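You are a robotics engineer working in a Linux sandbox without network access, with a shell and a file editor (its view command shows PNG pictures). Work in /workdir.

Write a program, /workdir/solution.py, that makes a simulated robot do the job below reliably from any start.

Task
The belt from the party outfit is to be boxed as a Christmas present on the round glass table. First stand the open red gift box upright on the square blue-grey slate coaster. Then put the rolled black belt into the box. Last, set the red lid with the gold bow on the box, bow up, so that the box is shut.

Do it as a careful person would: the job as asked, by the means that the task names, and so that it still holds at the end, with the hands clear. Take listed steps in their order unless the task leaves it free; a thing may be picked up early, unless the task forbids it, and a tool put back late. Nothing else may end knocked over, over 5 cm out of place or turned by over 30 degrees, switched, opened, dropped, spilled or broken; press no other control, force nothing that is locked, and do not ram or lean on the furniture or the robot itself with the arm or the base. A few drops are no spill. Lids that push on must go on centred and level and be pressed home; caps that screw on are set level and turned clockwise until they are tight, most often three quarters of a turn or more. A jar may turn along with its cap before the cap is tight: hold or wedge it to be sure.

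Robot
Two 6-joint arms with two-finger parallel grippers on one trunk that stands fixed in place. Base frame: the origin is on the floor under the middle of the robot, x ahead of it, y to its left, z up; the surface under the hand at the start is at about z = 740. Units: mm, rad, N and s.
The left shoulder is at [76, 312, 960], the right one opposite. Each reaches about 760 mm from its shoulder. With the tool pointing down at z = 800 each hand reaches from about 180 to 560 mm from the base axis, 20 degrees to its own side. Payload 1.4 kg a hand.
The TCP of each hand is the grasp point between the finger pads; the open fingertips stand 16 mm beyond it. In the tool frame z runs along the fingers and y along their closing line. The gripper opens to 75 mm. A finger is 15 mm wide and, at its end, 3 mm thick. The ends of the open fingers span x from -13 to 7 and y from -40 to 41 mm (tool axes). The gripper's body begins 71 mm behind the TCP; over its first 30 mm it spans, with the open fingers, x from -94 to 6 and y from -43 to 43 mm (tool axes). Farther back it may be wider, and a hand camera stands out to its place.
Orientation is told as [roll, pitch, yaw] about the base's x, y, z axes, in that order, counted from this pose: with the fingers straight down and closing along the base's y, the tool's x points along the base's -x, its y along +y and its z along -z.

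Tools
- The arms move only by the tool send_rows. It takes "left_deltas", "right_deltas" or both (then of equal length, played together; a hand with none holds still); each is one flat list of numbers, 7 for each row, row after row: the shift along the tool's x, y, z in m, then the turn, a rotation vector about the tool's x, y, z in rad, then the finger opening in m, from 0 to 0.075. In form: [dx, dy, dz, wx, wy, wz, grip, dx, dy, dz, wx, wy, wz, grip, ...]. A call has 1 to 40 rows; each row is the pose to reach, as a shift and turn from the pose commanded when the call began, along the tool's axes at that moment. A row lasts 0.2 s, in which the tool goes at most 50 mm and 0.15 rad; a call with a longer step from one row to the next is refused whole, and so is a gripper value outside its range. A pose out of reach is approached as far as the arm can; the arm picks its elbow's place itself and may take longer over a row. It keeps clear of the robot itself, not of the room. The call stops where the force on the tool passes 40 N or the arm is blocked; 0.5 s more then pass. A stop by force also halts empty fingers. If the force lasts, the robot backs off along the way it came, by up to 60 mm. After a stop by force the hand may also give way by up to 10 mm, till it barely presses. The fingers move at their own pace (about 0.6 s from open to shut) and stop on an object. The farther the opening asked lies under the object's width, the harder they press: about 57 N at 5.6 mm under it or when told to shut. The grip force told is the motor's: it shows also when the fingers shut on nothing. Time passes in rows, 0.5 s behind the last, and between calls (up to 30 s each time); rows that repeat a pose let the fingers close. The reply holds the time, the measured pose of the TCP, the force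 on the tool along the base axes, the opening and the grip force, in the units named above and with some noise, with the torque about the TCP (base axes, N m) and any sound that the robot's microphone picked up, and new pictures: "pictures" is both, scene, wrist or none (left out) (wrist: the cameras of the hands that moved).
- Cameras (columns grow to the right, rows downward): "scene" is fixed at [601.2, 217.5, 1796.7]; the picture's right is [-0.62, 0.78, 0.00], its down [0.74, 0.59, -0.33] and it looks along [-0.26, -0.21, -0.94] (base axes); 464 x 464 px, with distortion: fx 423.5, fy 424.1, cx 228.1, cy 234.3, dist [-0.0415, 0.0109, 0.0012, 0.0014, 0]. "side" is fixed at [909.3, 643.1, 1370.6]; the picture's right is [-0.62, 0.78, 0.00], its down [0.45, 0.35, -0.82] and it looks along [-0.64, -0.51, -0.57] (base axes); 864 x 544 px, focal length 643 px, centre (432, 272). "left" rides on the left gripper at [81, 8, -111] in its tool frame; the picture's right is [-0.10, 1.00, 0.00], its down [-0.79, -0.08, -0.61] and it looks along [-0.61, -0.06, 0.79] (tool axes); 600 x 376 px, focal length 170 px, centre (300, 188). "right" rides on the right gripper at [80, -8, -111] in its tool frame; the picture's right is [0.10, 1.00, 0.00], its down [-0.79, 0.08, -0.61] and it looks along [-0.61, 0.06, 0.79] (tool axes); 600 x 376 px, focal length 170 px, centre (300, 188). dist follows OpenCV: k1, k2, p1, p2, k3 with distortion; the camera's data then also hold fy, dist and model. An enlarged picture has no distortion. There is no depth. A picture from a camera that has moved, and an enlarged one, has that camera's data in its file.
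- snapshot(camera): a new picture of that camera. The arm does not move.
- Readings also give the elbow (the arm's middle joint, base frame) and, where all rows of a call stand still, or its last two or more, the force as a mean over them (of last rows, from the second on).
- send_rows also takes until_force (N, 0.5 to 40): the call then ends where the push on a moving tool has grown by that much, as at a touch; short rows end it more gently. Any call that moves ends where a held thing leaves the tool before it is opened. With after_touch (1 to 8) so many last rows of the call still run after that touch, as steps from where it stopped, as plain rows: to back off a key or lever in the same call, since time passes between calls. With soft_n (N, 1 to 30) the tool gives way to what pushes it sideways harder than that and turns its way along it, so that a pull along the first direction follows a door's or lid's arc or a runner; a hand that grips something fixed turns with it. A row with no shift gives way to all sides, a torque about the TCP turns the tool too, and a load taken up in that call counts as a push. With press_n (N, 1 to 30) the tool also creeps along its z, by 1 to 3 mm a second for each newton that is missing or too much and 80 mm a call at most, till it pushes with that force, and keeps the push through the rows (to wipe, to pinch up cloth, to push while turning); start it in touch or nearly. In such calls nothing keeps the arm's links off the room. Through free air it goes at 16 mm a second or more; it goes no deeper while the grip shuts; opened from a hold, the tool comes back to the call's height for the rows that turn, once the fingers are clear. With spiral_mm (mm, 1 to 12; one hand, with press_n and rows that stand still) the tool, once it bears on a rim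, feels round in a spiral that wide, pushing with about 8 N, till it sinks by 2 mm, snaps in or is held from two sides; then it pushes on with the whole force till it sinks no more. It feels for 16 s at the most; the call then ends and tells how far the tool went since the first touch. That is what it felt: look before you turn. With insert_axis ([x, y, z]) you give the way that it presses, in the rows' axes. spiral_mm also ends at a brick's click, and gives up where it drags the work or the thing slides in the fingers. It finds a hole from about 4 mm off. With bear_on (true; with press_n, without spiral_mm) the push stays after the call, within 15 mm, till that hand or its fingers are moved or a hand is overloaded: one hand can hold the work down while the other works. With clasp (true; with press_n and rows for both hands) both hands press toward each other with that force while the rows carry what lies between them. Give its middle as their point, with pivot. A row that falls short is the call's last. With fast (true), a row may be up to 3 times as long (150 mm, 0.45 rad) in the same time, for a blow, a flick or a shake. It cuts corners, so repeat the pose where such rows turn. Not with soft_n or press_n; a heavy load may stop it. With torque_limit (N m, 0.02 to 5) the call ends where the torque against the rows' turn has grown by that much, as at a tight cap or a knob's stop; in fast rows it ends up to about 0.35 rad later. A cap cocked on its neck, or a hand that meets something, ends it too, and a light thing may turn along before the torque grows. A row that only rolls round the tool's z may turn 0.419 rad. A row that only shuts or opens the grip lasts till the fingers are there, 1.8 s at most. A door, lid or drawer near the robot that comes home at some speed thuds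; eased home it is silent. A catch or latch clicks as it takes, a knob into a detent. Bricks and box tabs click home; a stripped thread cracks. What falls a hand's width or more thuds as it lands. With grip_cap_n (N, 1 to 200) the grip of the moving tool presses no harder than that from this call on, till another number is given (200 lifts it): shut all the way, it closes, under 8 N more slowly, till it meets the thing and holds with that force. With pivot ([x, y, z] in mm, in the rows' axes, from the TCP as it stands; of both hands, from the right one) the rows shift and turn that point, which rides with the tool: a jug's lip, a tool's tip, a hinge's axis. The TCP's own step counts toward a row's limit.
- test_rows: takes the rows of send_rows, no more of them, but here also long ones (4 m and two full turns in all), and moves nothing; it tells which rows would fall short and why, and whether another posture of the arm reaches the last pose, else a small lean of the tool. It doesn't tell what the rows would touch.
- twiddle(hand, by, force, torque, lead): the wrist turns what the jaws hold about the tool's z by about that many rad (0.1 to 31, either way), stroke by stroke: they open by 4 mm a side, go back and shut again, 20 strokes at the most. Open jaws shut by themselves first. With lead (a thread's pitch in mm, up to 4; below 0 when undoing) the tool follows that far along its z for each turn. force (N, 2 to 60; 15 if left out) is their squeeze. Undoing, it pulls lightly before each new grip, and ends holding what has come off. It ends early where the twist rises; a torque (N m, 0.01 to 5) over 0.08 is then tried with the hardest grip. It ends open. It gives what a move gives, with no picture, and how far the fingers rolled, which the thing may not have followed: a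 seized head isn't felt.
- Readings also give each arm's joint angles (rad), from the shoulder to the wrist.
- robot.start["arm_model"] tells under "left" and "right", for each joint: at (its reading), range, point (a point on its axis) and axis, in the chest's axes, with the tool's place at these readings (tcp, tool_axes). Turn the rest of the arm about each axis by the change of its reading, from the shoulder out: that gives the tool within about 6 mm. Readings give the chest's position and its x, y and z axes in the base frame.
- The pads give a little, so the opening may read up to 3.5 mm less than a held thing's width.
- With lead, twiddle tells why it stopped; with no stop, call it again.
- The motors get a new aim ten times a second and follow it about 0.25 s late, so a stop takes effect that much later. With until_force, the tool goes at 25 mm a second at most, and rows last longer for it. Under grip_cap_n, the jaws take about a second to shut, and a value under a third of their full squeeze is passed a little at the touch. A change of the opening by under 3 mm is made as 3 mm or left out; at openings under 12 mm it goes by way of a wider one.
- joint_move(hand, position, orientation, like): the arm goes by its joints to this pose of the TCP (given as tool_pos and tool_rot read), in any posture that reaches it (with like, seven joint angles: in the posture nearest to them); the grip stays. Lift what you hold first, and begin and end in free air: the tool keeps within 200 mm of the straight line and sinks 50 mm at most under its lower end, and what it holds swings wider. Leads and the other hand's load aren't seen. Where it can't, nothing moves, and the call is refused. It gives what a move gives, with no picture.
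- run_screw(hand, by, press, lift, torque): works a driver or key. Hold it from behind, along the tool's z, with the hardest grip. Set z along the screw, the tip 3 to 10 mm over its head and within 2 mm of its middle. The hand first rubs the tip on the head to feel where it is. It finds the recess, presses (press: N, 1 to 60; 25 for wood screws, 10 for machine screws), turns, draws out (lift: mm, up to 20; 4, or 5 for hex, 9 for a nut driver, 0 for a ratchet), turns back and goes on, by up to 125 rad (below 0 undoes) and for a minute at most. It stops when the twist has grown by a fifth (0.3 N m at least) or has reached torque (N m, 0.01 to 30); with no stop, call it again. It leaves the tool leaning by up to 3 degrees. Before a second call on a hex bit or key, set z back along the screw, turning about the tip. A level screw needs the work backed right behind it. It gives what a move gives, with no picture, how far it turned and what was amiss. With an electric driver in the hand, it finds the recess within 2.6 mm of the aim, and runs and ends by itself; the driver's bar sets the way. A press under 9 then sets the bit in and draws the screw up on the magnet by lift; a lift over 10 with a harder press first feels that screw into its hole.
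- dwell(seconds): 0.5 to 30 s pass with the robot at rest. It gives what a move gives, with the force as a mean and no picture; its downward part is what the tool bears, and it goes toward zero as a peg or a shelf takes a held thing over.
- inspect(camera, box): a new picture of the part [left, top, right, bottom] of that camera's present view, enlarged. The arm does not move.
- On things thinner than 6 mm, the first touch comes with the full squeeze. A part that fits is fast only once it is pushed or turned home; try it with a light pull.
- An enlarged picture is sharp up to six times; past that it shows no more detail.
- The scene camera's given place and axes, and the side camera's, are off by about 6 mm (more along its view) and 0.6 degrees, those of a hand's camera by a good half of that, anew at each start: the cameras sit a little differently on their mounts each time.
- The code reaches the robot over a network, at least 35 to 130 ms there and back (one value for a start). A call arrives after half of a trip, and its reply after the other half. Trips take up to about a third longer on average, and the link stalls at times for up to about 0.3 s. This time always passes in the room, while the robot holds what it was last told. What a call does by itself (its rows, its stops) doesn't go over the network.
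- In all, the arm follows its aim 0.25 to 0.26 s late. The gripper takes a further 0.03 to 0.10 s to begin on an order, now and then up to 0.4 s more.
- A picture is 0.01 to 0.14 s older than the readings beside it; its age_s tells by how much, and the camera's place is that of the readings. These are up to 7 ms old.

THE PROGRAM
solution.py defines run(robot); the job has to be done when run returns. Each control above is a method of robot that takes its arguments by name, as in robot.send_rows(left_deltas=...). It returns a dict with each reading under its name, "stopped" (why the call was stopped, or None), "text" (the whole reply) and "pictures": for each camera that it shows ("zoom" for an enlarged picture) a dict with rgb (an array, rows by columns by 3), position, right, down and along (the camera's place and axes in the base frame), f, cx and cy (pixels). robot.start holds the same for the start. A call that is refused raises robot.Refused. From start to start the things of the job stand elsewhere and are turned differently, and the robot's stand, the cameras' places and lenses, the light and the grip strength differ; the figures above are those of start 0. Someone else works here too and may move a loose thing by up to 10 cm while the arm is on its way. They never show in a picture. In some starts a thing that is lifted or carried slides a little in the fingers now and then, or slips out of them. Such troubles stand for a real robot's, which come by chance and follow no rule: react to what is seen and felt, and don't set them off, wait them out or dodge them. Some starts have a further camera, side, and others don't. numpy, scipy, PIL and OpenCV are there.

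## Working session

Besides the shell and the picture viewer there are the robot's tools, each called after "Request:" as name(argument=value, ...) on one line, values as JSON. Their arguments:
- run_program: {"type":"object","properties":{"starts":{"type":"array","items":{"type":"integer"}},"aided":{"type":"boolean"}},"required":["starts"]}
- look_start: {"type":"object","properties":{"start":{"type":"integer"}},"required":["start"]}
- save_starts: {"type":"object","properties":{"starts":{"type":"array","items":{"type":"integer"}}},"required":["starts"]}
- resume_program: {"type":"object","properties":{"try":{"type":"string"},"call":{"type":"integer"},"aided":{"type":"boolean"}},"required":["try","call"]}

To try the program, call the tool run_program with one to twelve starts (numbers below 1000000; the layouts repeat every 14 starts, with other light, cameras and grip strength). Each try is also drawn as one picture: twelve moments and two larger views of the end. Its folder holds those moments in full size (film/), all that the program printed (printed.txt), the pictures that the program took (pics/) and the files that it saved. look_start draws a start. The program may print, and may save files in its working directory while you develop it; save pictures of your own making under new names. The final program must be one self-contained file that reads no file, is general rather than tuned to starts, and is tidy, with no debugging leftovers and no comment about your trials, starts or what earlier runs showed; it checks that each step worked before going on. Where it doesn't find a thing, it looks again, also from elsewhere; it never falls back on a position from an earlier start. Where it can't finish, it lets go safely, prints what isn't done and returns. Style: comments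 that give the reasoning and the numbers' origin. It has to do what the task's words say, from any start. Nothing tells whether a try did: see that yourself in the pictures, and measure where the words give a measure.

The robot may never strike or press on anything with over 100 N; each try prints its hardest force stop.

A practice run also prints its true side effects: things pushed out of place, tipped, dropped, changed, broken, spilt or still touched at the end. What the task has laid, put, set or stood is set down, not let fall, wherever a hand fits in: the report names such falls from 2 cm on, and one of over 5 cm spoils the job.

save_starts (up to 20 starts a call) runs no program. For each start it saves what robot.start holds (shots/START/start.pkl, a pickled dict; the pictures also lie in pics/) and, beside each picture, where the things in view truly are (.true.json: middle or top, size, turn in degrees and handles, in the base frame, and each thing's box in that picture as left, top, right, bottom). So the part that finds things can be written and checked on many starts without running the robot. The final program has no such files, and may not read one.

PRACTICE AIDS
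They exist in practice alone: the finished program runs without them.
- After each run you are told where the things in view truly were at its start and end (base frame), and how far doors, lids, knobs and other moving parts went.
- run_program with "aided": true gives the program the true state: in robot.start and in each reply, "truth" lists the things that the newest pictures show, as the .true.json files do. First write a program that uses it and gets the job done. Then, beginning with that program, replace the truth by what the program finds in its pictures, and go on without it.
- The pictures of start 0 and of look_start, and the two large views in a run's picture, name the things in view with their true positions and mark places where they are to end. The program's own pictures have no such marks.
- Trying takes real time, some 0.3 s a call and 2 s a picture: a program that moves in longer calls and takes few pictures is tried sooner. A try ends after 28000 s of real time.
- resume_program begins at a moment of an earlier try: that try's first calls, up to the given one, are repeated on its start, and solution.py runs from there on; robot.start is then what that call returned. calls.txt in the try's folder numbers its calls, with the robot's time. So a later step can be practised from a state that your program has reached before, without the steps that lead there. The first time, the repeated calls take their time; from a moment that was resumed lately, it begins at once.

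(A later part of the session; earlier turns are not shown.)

View /workdir/view/z.png

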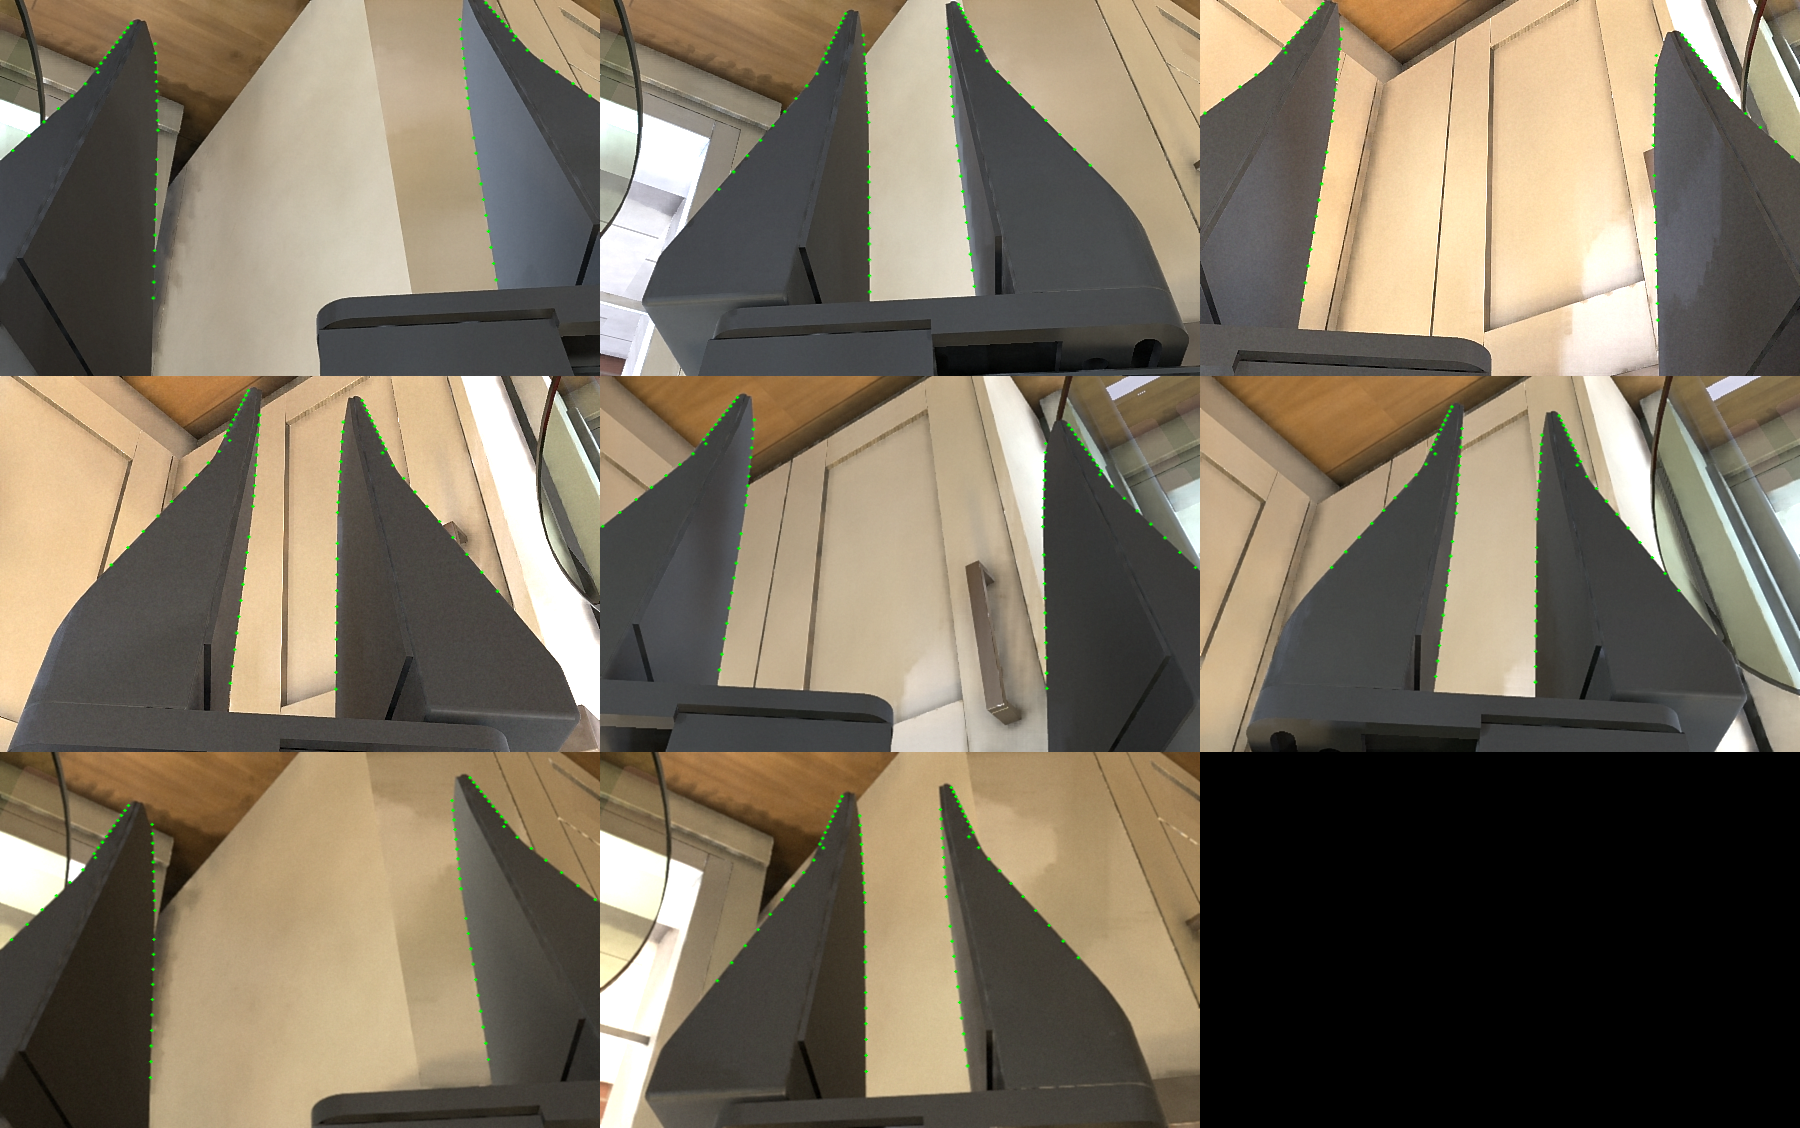

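```bash
cd /workdir; ls; ls src dev; wc -l src/*.py; cat dev/spy.py; cat dev/m3.py; cat dev/k5.py
```

```text
__pycache__
dev
pics
runs
shots
solution.py
src
src_old
start0
view
dev:
build.sh
common.py
f1.py
f2.py
f3.py
f4.py
g1.py
g2.py
g3.py
g4.py
h1.py
h2.py
h3.py
k0.py
k1.py
k2.py
k3.py
k4.py
k5.py
lib.py
m1.py
m2.py
m3.py
m4.py
montage.py
p1.py
p2.py
show.py
spy.py
t1.py
t2.py
t3.py
t4.py

src:
a_geom.py
b_arm.py
c_hand.py
d_view.py
e_fit.py
f_find.py
g_shape.py
h_plan.py
i_room.py
j_job.py
   95 src/a_geom.py
   56 src/b_arm.py
   97 src/c_hand.py
   61 src/d_view.py
  245 src/e_fit.py
  140 src/f_find.py
   88 src/g_shape.py
  150 src/h_plan.py
  179 src/i_room.py
   92 src/j_job.py
 1203 total

import time as _time, traceback as _tb
np.set_printoptions(precision=1,suppress=True,linewidth=190)
NAMES={'gift box':'box','gift box lid':'lid','slate coaster':'coaster','rolled belt':'belt'}
class Spy:
    def __init__(s,robot):
        s._r=robot; s.start=robot.start; s.Refused=robot.Refused; s.truth={}; s.n=0; s.last=None; s._take(robot.start)
    def _take(s,r):
        for t in r.get('truth') or []:
            if 'centre' in t and t['name'] in NAMES: s.truth[NAMES[t['name']]]=t
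    def __getattr__(s,k):
        f=getattr(s._r,k)
        def g(**kw):
            r=f(**kw); s.n+=1; s._take(r)
            if k=='send_rows':
                s.last=r
                if r['stopped'] or 'out of reach' in r['text'] or 'sound' in r['text'].lower() or 'thud' in r['text']: print('   !!',s.n,r['stopped'],[l for l in r['text'].split('\n') if not l.startswith(('left_','right_','chest','time'))])
            return r
        return g
SPY=None
def _draw(view,things,tag):
    im=view.rgb.copy(); im[view.blind>0,2]=im[view.blind>0,2]*.7+60
    im=im.astype(np.uint8).copy()
    for t in things:
        l,uv,n=edge_samples(view,t,things)
        for p in uv: cv2.circle(im,(int((p[0]-.5)*16),int((p[1]-.5)*16)),10,(0,255,0) if t.kind!='lid' else (0,255,255),-1,cv2.LINE_AA,4)
    cv2.putText(im,tag,(4,30),0,0.5,(255,255,0),1)
    cv2.imwrite(f'o{view.n:03d}.jpg',im[...,::-1],[cv2.IMWRITE_JPEG_QUALITY,88])
_pic=Room.picture
def _picture(s,*a,**k):
    v=_pic(s,*a,**k); v.n=SPY.n; return v
Room.picture=_picture
_fit=fit; LAST={}
def fit(views,things,loose,reaches):
    sp=_fit(views,things,loose,reaches)
    LAST['s']=' '.join(f"{t.kind[:3]}:"+'/'.join(f"{t.found[v]}of{t.due[v]}" for v in views) for t in things if sum(t.due.values())>0); LAST['sp']=sp[0]*[1,1,1,57,57,57]
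    for v in views: _draw(v,things,_tb.extract_stack()[-2].name)
    return sp
def _ps(T): return f"{T[:3,3]} y{yaw_of(T)/DEG:.1f} t{tilt_of(T)/DEG:.1f}"
def _tr(kind):
    t=SPY.truth.get(kind); return f"true {t['centre']} y{t['yaw']} t{t['tilt']} foot {t['foot_top_z'][0]}" if t else ''
def _wrap(cls,name,after):
    f=getattr(cls,name)
    def g(s,*a,**k):
        pre=[(x.T.copy(),x.hold) for x in a if isinstance(x,Hand)]
        try: r=f(s,*a,**k)
        except Setback as e: print(f'{SPY.n:3d} {name} SETBACK {e} | {LAST.get("s")}'); raise
        o=after(s,r,a,pre)
        if o: print(f'{SPY.n:3d} {name} {o}')
        return r
    setattr(cls,name,g)
def _E(h,pre): return f"{h.name[0]} dE {h.T[:3,3]-pre[0][0][:3,3]} {gap(h.T,pre[0][0])[1]/DEG:.1f} E {h.shift} {turn_vector(h.twist)/DEG} | {LAST['s']} sp {LAST['sp']}"
_wrap(Room,'examine',lambda s,r,a,p:f"{a[0]} {_ps(r[0].T) if r[0] else 'no '+_ps(a[1])} | {LAST.get('s')}")
_wrap(Room,'refind',lambda s,r,a,p:f"{a[0]} {_ps(r.T)} {_tr(a[0])}")
_wrap(Room,'survey',lambda s,r,a,p:f"{LAST['s']}\n"+'\n'.join(f"      {k} {_ps(t.T)} {_tr(k)}" for k,t in s.things.items()))
_wrap(Room,'sight',lambda s,r,a,p:_E(a[0],p))
_wrap(Room,'watch_load',lambda s,r,a,p:_E(a[0],p)+f" load {_ps(a[0].load.T)} {_tr(a[0].load.kind)}")
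_wrap(Room,'check_load',lambda s,r,a,p:f"d {(inv(p[0][1])@a[0].hold)[:3,3]} {turn_vector(inv(p[0][1])@a[0].hold)/DEG} w{a[0].width} | {LAST['s']} {_ps(a[0].load.T)} {_tr(a[0].load.kind)}")
_wrap(Room,'check_mount',lambda s,r,a,p:f"{a[0].name} {a[0].mount[:3,3]-[80.5,8*a[0].side,-111]} | {LAST['s']}")
def _mv(s,m,a,p):
    T=a[0].T@m.take; return f"{a[0].kind} {m.hand.name} c{m.cost:.1f} pitch {np.arccos(-T[2,2])/DEG:.0f} m{m.hand.margin(T):.2f}/{m.hand.margin(m.seat@m.hold):.2f} skew {gap(m.take,m.hold)[1]/DEG:.0f} seat {_ps(m.seat)}"
_wrap(Job,'choose',_mv)
_wrap(Hand,'go',lambda s,r,a,p:f"{s.name[0]} err {s.T[:3,3]-a[-1][:3,3]} {gap(s.T,a[-1])[1]/DEG:.1f} F{s.force}" if VERBOSE else '')
VERBOSE=True
def spied(robot):
    global SPY
    SPY=Spy(robot); return SPY
def run(robot):
    global VERBOSE
    import pickle
    VERBOSE=False
    job=Job(spied(robot))
    for h in job.hands.values(): job.park(h)
    h=job.hands['right']; job.check_mount(h)
    job.survey()
    belt=job.things['belt']
    d=belt.place-h.chain.base; hd=np.arctan2(d[1],d[0]); hd+=wrap(yaw_of(belt.T)-hd,np.pi/2); A=tool_axes(hd,8*DEG)
    h.grip(0); TIP=np.array([2,0,16.])
    job.travel(h,pose(belt.place+[0,0,90],A)); job.sight(h,belt,12*DEG)
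    pts=[(x,y) for y in np.arange(-20,21,5) for x in np.arange(-20,21,5) if np.hypot(x,y)<21]
    out=[]
    for k,p in enumerate(pts):
        def at(z): return pose(apply(belt.T,[*p,z])-A@TIP,A)
        h.go(raised(h.T,max(0,at(48)[2,3]-h.T[2,3])),at(48),at(42))
        try: job.sight(h,belt,2*DEG)
        except Setback: pass
        for z in (39,35,31,27,23,19):
            h.go(at(z)); e=h.T[2,3]-at(z)[2,3]
            if e>3.5: break
        ok=True
        try: job.sight(h,belt,2*DEG)
        except Setback: ok=False
        out.append((p,z,inv(belt.T)@h.T,ok,h.force))
        pickle.dump(out,open('probe.pkl','wb'))
exec(open('/workdir/dev/lib.py').read())
ims=[]
for f in sorted(glob.glob(f'runs/{sys.argv[1]}*/probe.pkl')):
    im=np.full((700,700,3),255,np.uint8); S=12
    px=lambda p:(int(350+S*p[0]),int(350-S*p[1]))
    a=-np.arange(0,2*np.pi*4.25,.05); r=BELT_END+BELT_PITCH*a/2/np.pi
    cv2.polylines(im,[np.int32([px(p) for p in np.c_[r*np.cos(a),r*np.sin(a)]])],False,(200,200,200),20)
    for p,z,T,ok,F in pickle.load(open(f,'rb')):
        c=apply(T,[2,0,16]); q=apply(T,[[6.6,3,16],[6.6,-3,16],[-2.5,-3,16],[-2.5,3,16]])
        col=(220,0,0) if c[2]>35 else (0,160,0) if c[2]<24 else (0,0,255)
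        cv2.polylines(im,[np.int32([px(x) for x in q])],True,col,1 if c[2]>35 else 2)
        cv2.putText(im,f'{c[2]:.0f}'+('' if ok else '?'),(px(c)[0]-10,px(c)[1]+5),0,.5,col,1)
    cv2.putText(im,f,(5,20),0,.6,(0,0,0),1); ims.append(im)
save('view/z.png',mont(ims,2))
```

```bash
cd /workdir; cat src/a_geom.py src/b_arm.py src/c_hand.py src/d_view.py
```

```text
from collections import namedtuple

import cv2
import numpy as np
from scipy import ndimage
from scipy.spatial.transform import Rotation

DEG = np.pi / 180
UP = np.array([0.0, 0.0, 1.0])
DOWNWARD = np.diag([-1.0, 1.0, -1.0])   # tool axes at orientation [0, 0, 0]


class Setback(Exception):
    """A step did not work out; the text says what was seen or felt."""


# ---------------------------------------------------------------- poses (4 x 4, mm)

def pose(p=(0, 0, 0), R=None):
    T = np.eye(4)
    T[:3, 3] = p
    if R is not None:
        T[:3, :3] = R
    return T


def turn(vector):
    return cv2.Rodrigues(np.asarray(vector, float))[0]


def turn_vector(R):
    return Rotation.from_matrix(R[:3, :3]).as_rotvec()


def about_z(angle):
    c, s = np.cos(angle), np.sin(angle)
    return np.array([[c, -s, 0], [s, c, 0], [0, 0, 1.0]])


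def about_y(angle):
    c, s = np.cos(angle), np.sin(angle)
    return np.array([[c, 0, s], [0, 1.0, 0], [-s, 0, c]])


def about_x(angle):
    c, s = np.cos(angle), np.sin(angle)
    return np.array([[1.0, 0, 0], [0, c, -s], [0, s, c]])


def inv(T):
    return pose(-T[:3, :3].T @ T[:3, 3], T[:3, :3].T)


def apply(T, points):
    return np.asarray(points, float) @ T[:3, :3].T + T[:3, 3]


def shifted(T, shift):
    return T + np.einsum("...i,ij,k->...jk", np.asarray(shift, float), np.eye(3, 4), np.eye(4)[3])


def raised(T, dz):
    return shifted(T, np.multiply.outer(dz, UP))


def between(A, B, s):
    R = A[:3, :3] @ turn(s * turn_vector(A[:3, :3].T @ B[:3, :3]))
    return pose((1 - s) * A[:3, 3] + s * B[:3, 3], R)


def gap(A, B):
    """Distance (mm) and angle (rad) between two poses."""
    cosine = (np.sum(A[:3, :3] * B[:3, :3]) - 1) / 2
    return np.linalg.norm(A[:3, 3] - B[:3, 3]), np.arccos(np.clip(cosine, -1, 1))


def yaw_of(T):
    return np.arctan2(T[1, 0] - T[0, 1], T[0, 0] + T[1, 1])


def tilt_of(T):
    return np.arccos(np.clip(T[2, 2], -1, 1))


def wrap(angle, period=2 * np.pi):
    return (angle + period / 2) % period - period / 2


def unit(v):
    return v / (np.linalg.norm(v, axis=-1, keepdims=True) + 1e-12)


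def tool_axes(heading, pitch=0.0, lean=0.0):
    """Fingers down, swung by `pitch` toward `heading` and by `lean` to the left of it."""
    return about_z(heading) @ about_x(lean) @ about_y(-pitch) @ DOWNWARD

# ---------------------------------------------------------------- the arms

# Link lengths of robot.start["arm_model"]. Joint angles are counted here alike for both
# arms: base turn, three pitches, wrist swing, roll.
SHOULDER_OUT, UPPER_ARM, WRIST_DROP = 20.0, 264.0, 74.0
FOREARM, FOREARM_RISE = np.hypot(245.0, 60.0), np.arctan2(60.0, 245.0)
WRIST_IN_TOOL = np.array([-44.0, 0.0, -166.3])      # where the last two axes cross


class Chain:
    """Forward and inverse kinematics of one arm."""

    def __init__(self, name, start):
        model = start["arm_model"][name]
        self.base = np.array(start["chest position"]) + [*model["point"][0][:2], 0.0]
        mirror = -1.0 if name == "left" else 1.0
        sign = np.array([mirror, 1, 1, 1, -mirror, -mirror])
        zero = np.array([0, 0, np.pi / 2, np.pi / 2, np.pi / 2, 0])
        ends = np.delete(np.array(model["range"]), 2, axis=0)       # the third joint is fixed
        self.low, self.high = np.sort((ends.T - zero) * sign, axis=0)

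    def joints(self, q):
        """Places of shoulder, elbow, wrist pitch axis and wrist crossing."""
        out = np.array([np.cos(q[0]), np.sin(q[0]), 0.0])
        fore, hand = FOREARM_RISE - q[1] - q[2], q[1] + q[2] + q[3]
        shoulder = self.base + SHOULDER_OUT * out
        elbow = shoulder + UPPER_ARM * (np.sin(q[1]) * out + np.cos(q[1]) * UP)
        wrist = elbow + FOREARM * (np.cos(fore) * out + np.sin(fore) * UP)
        return np.array([shoulder, elbow, wrist,
                         wrist - WRIST_DROP * (np.sin(hand) * out + np.cos(hand) * UP)])

    def forward(self, q):
        R = about_z(q[0]) @ about_y(q[1] + q[2] + q[3]) @ about_x(q[4]) @ about_z(q[5]) @ DOWNWARD
        return pose(self.joints(q)[3] - R @ WRIST_IN_TOOL, R)

    def inverse(self, T):
        """Joint angles (elbow up) for one pose or many, and their margin: how far the nearest
        joint is from its end, in rad."""
        x, y, z = np.moveaxis(T[..., :3, :3] @ WRIST_IN_TOOL + T[..., :3, 3] - self.base, -1, 0)
        base_turn, radius = np.arctan2(y, x), np.hypot(x, y)
        M = T[..., :3, :3] @ DOWNWARD
        c, s = np.cos(base_turn)[..., None], np.sin(base_turn)[..., None]
        ahead, left = c * M[..., 0, :] + s * M[..., 1, :], c * M[..., 1, :] - s * M[..., 0, :]
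        hand, swing = np.arctan2(ahead[..., 2], M[..., 2, 2]), -np.arcsin(np.clip(left[..., 2], -1, 1))
        out, up = radius - SHOULDER_OUT + WRIST_DROP * np.sin(hand), z + WRIST_DROP * np.cos(hand)
        cosine = (out ** 2 + up ** 2 - UPPER_ARM ** 2 - FOREARM ** 2) / (2 * UPPER_ARM * FOREARM)
        bend = np.arccos(np.clip(cosine, -1, 1))
        shoulder = np.arctan2(out, up) - np.arctan2(FOREARM * np.sin(bend), UPPER_ARM + FOREARM * np.cos(bend))
        elbow = bend - np.pi / 2 + FOREARM_RISE
        roll = np.arctan2(left[..., 0], left[..., 1])
        q = np.stack([base_turn, shoulder, elbow, hand - shoulder - elbow, swing, roll], -1)
        # Two more things count as ends: a nearly straight elbow, where the hand can't be
        # steered in and out, and a wrist that comes within 150 mm of the arm's own foot.
        stretch = np.where(cosine < 1, bend - 0.3, 0.7 - cosine)
        return q, np.min([(q - self.low).min(-1), (self.high - q).min(-1), stretch, (radius - 150) / 150], axis=0)

# How far each joint (rad) stays behind its command on account of friction; measured by
# driving the joints slowly to and fro. At the fingertips this adds up to about 8 mm.
JOINT_LAG = np.array([2.3, 11.5, 6.5, 3.5, 4.2, 3.7]) / 1000


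class Hand:
    """One arm with its gripper. Three poses of the TCP are kept: `aim` as commanded, `read`
    as the motors tell, and T, the true one as the cameras last showed it to differ from that."""

    def __init__(self, robot, name):
        self.robot, self.name = robot, name
        self.side = 1.0 if name == "left" else -1.0
        self.chain = Chain(name, robot.start)
        self.shift, self.twist = np.zeros(3), np.eye(4)
        self.note(robot.start)
        self.aim, self.opening = self.read.copy(), 75.0
        self.load, self.hold = None, None       # the held thing and its pose in the tool frame

    def note(self, reply):
        get = lambda key: np.array(reply[f"{self.name}_{key}"], float)
        self.read = pose(get("tool_pos"), Rotation.from_euler("xyz", get("tool_rot")).as_matrix() @ DOWNWARD)
        self.force, self.width = get("ft_force"), float(get("grip_width"))

    @property
    def T(self):
        return shifted(self.read @ self.twist, self.shift)

    @T.setter
    def T(self, true):
        self.shift = true[:3, 3] - self.read[:3, 3]
        self.twist = pose(R=self.read[:3, :3].T @ true[:3, :3])

    def as_read(self, T):
        return shifted(T @ self.twist.T, -self.shift)

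    def margin(self, T):
        return self.chain.inverse(self.as_read(T))[1]

    def play(self, aims, **options):
        """Commands the poses, a row each."""
        for first in range(0, len(aims), 40):
            part, back = aims[first:first + 40], inv(self.aim)
            rows = [[*(back @ T)[:3, 3] / 1000, *turn_vector(back @ T), self.opening / 1000] for T in part]
            reply = self.robot.send_rows(**{f"{self.name}_deltas": np.ravel(rows).tolist()}, **options)
            self.note(reply)
            if self.load:
                self.load.T = self.T @ self.hold
            if reply["stopped"] or "out of reach" in reply["text"]:
                # The robot has put its aim on the path, as far along as the tool got.
                path = [self.aim] + part
                steps = [between(a, b, s) for a, b in zip(path, path[1:]) for s in np.linspace(0, 1, 21)]
                self.aim = min(steps, key=lambda T: np.dot(gap(T, self.read), [1, 100]))
                raise Setback(f"the {self.name} arm was stopped ({reply['stopped'] or 'out of reach'})")
            self.aim = part[-1]

    def follow(self, aims, step):
        """Runs along the commanded poses at up to `step` mm a row, easing in and out."""
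        path = [self.aim] + list(aims)
        # A turn of 1 rad counts as 350 mm, which keeps the rows' turns within their limit.
        way = np.cumsum([0] + [max(1e-6, *np.multiply(gap(a, b), [1, 350])) for a, b in zip(path, path[1:])])
        s = np.linspace(0, 1, 2 + int(1.5 * way[-1] / step))[1:]
        at = np.interp(way[-1] * (s - 0.5 * np.sin(2 * np.pi * s) / (2 * np.pi)), way, np.arange(len(path)))
        pieces = np.minimum(at.astype(int), len(path) - 2)
        self.play([between(path[k], path[k + 1], x - k) for k, x in zip(pieces, at)])

    def go(self, *targets, step=10.0):
        """Moves through true poses in straight lines. Each joint's command leads it by its
        friction lag, so the tool keeps to the lines within about 2 mm."""
        q = self.chain.inverse(self.read)[0]
        lead = self.chain.inverse(self.aim)[0] - q
        aims, last = [], self.T
        for target in targets:
            count = 1 + int(max(np.multiply(gap(last, target), [1, 350])) / 15)
            for s in np.arange(1, count + 1) / count:
                q_next, margin = self.chain.inverse(self.as_read(between(last, target, s)))
                if margin < -0.15:
                    raise Setback(f"the {self.name} arm does not reach that far")
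                # A joint that turns back first has to cross its dead band; one that hardly
                # has to move is left as it is.
                way, need = np.sign(q_next - q), np.clip(np.abs(q_next - q) / 0.001 - 0.3, 0, 1)
                lead += need * (way * np.clip(way * lead, 0.7 * JOINT_LAG, 2 * JOINT_LAG) - lead)
                q = q_next
                aims.append(self.chain.forward(q + lead))
            last = target
        self.follow(aims, step)

    def settle(self, target, within=1.5, step=10.0):
        """Goes to a pose and corrects until the readings agree with it."""
        for _ in range(4):
            self.go(target, step=step)
            if np.dot(gap(self.T, target), [1, 70]) < within:
                break

    def grip(self, opening, **options):
        self.opening = opening
        self.play([self.aim], **options)

# ---------------------------------------------------------------- pictures

class View:
    """A picture with its camera, whose pose is T."""

    def __init__(self, picture):
        self.rgb = np.asarray(picture["rgb"], np.float32)
        self.height, self.wide = self.rgb.shape[:2]
        axes = np.column_stack([picture[k] for k in ("right", "down", "along")])
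        self.T = pose(picture["position"], Rotation.from_matrix(axes).as_matrix())
        self.f = np.array([picture["f"], picture.get("fy", picture["f"])], float)
        self.centre = np.array([picture["cx"], picture["cy"]], float)
        self.dist = picture.get("dist")
        self.blind = np.zeros((self.height, self.wide), np.uint8)

    def pixels(self, local):
        xy = local[..., :2] / np.maximum(local[..., 2:], 1.0)
        if self.dist is not None:
            k1, k2, p1, p2, k3 = self.dist
            x, y = xy[..., 0], xy[..., 1]
            r2 = np.minimum(x * x + y * y, 2.0)
            radial = 1 + r2 * (k1 + r2 * (k2 + r2 * k3))
            xy = np.stack([x * radial + 2 * p1 * x * y + p2 * (r2 + 2 * x * x),
                           y * radial + 2 * p2 * x * y + p1 * (r2 + 2 * y * y)], -1)
        return xy * self.f + self.centre

    def project(self, points):
        return self.pixels(apply(inv(self.T), points))

    def depth(self, points):
        return (np.asarray(points) - self.T[:3, 3]) @ self.T[:3, 2]

    def inside(self, uv, border=2):
        return ((uv[..., 0] > border) & (uv[..., 0] < self.wide - border)
                & (uv[..., 1] > border) & (uv[..., 1] < self.height - border))

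    def blot(self, points, radius):
        """Marks as blind what lies behind the hull of some balls: a part of the robot."""
        depth = self.depth(points)
        if depth.min() > 20:
            ring = np.exp(2j * np.pi * np.arange(8) / 8).view(float).reshape(8, 1, 2)
            uv = self.project(points) + ring * (radius * self.f[0] / depth)[:, None]
            cv2.fillConvexPoly(self.blind, cv2.convexHull(np.int32(np.clip(uv, -1e4, 1e4).reshape(-1, 2))), 1)

    def shows(self, points):
        uv = self.project(points)
        pixel = np.int32(np.clip(uv, 0, [self.wide - 1, self.height - 1]))
        return self.inside(uv) & (self.depth(points) > 25) & (self.blind[pixel[..., 1], pixel[..., 0]] == 0)

    def sample(self, uv, image=None):
        """Picture values at uv (rows x columns x 2); pixel centres lie at half numbers."""
        uv = (uv - 0.5).astype(np.float32)
        return cv2.remap(self.rgb if image is None else image, uv[..., 0], uv[..., 1],
                         cv2.INTER_LINEAR, borderMode=cv2.BORDER_REPLICATE)


def redness(rgb):
    """About 0.6 on the red card; under 0.25 on wood, gold, white and grey."""
    return (rgb[..., 0] - rgb[..., 1]) / (rgb[..., 0] + rgb[..., 1] + 20)
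```

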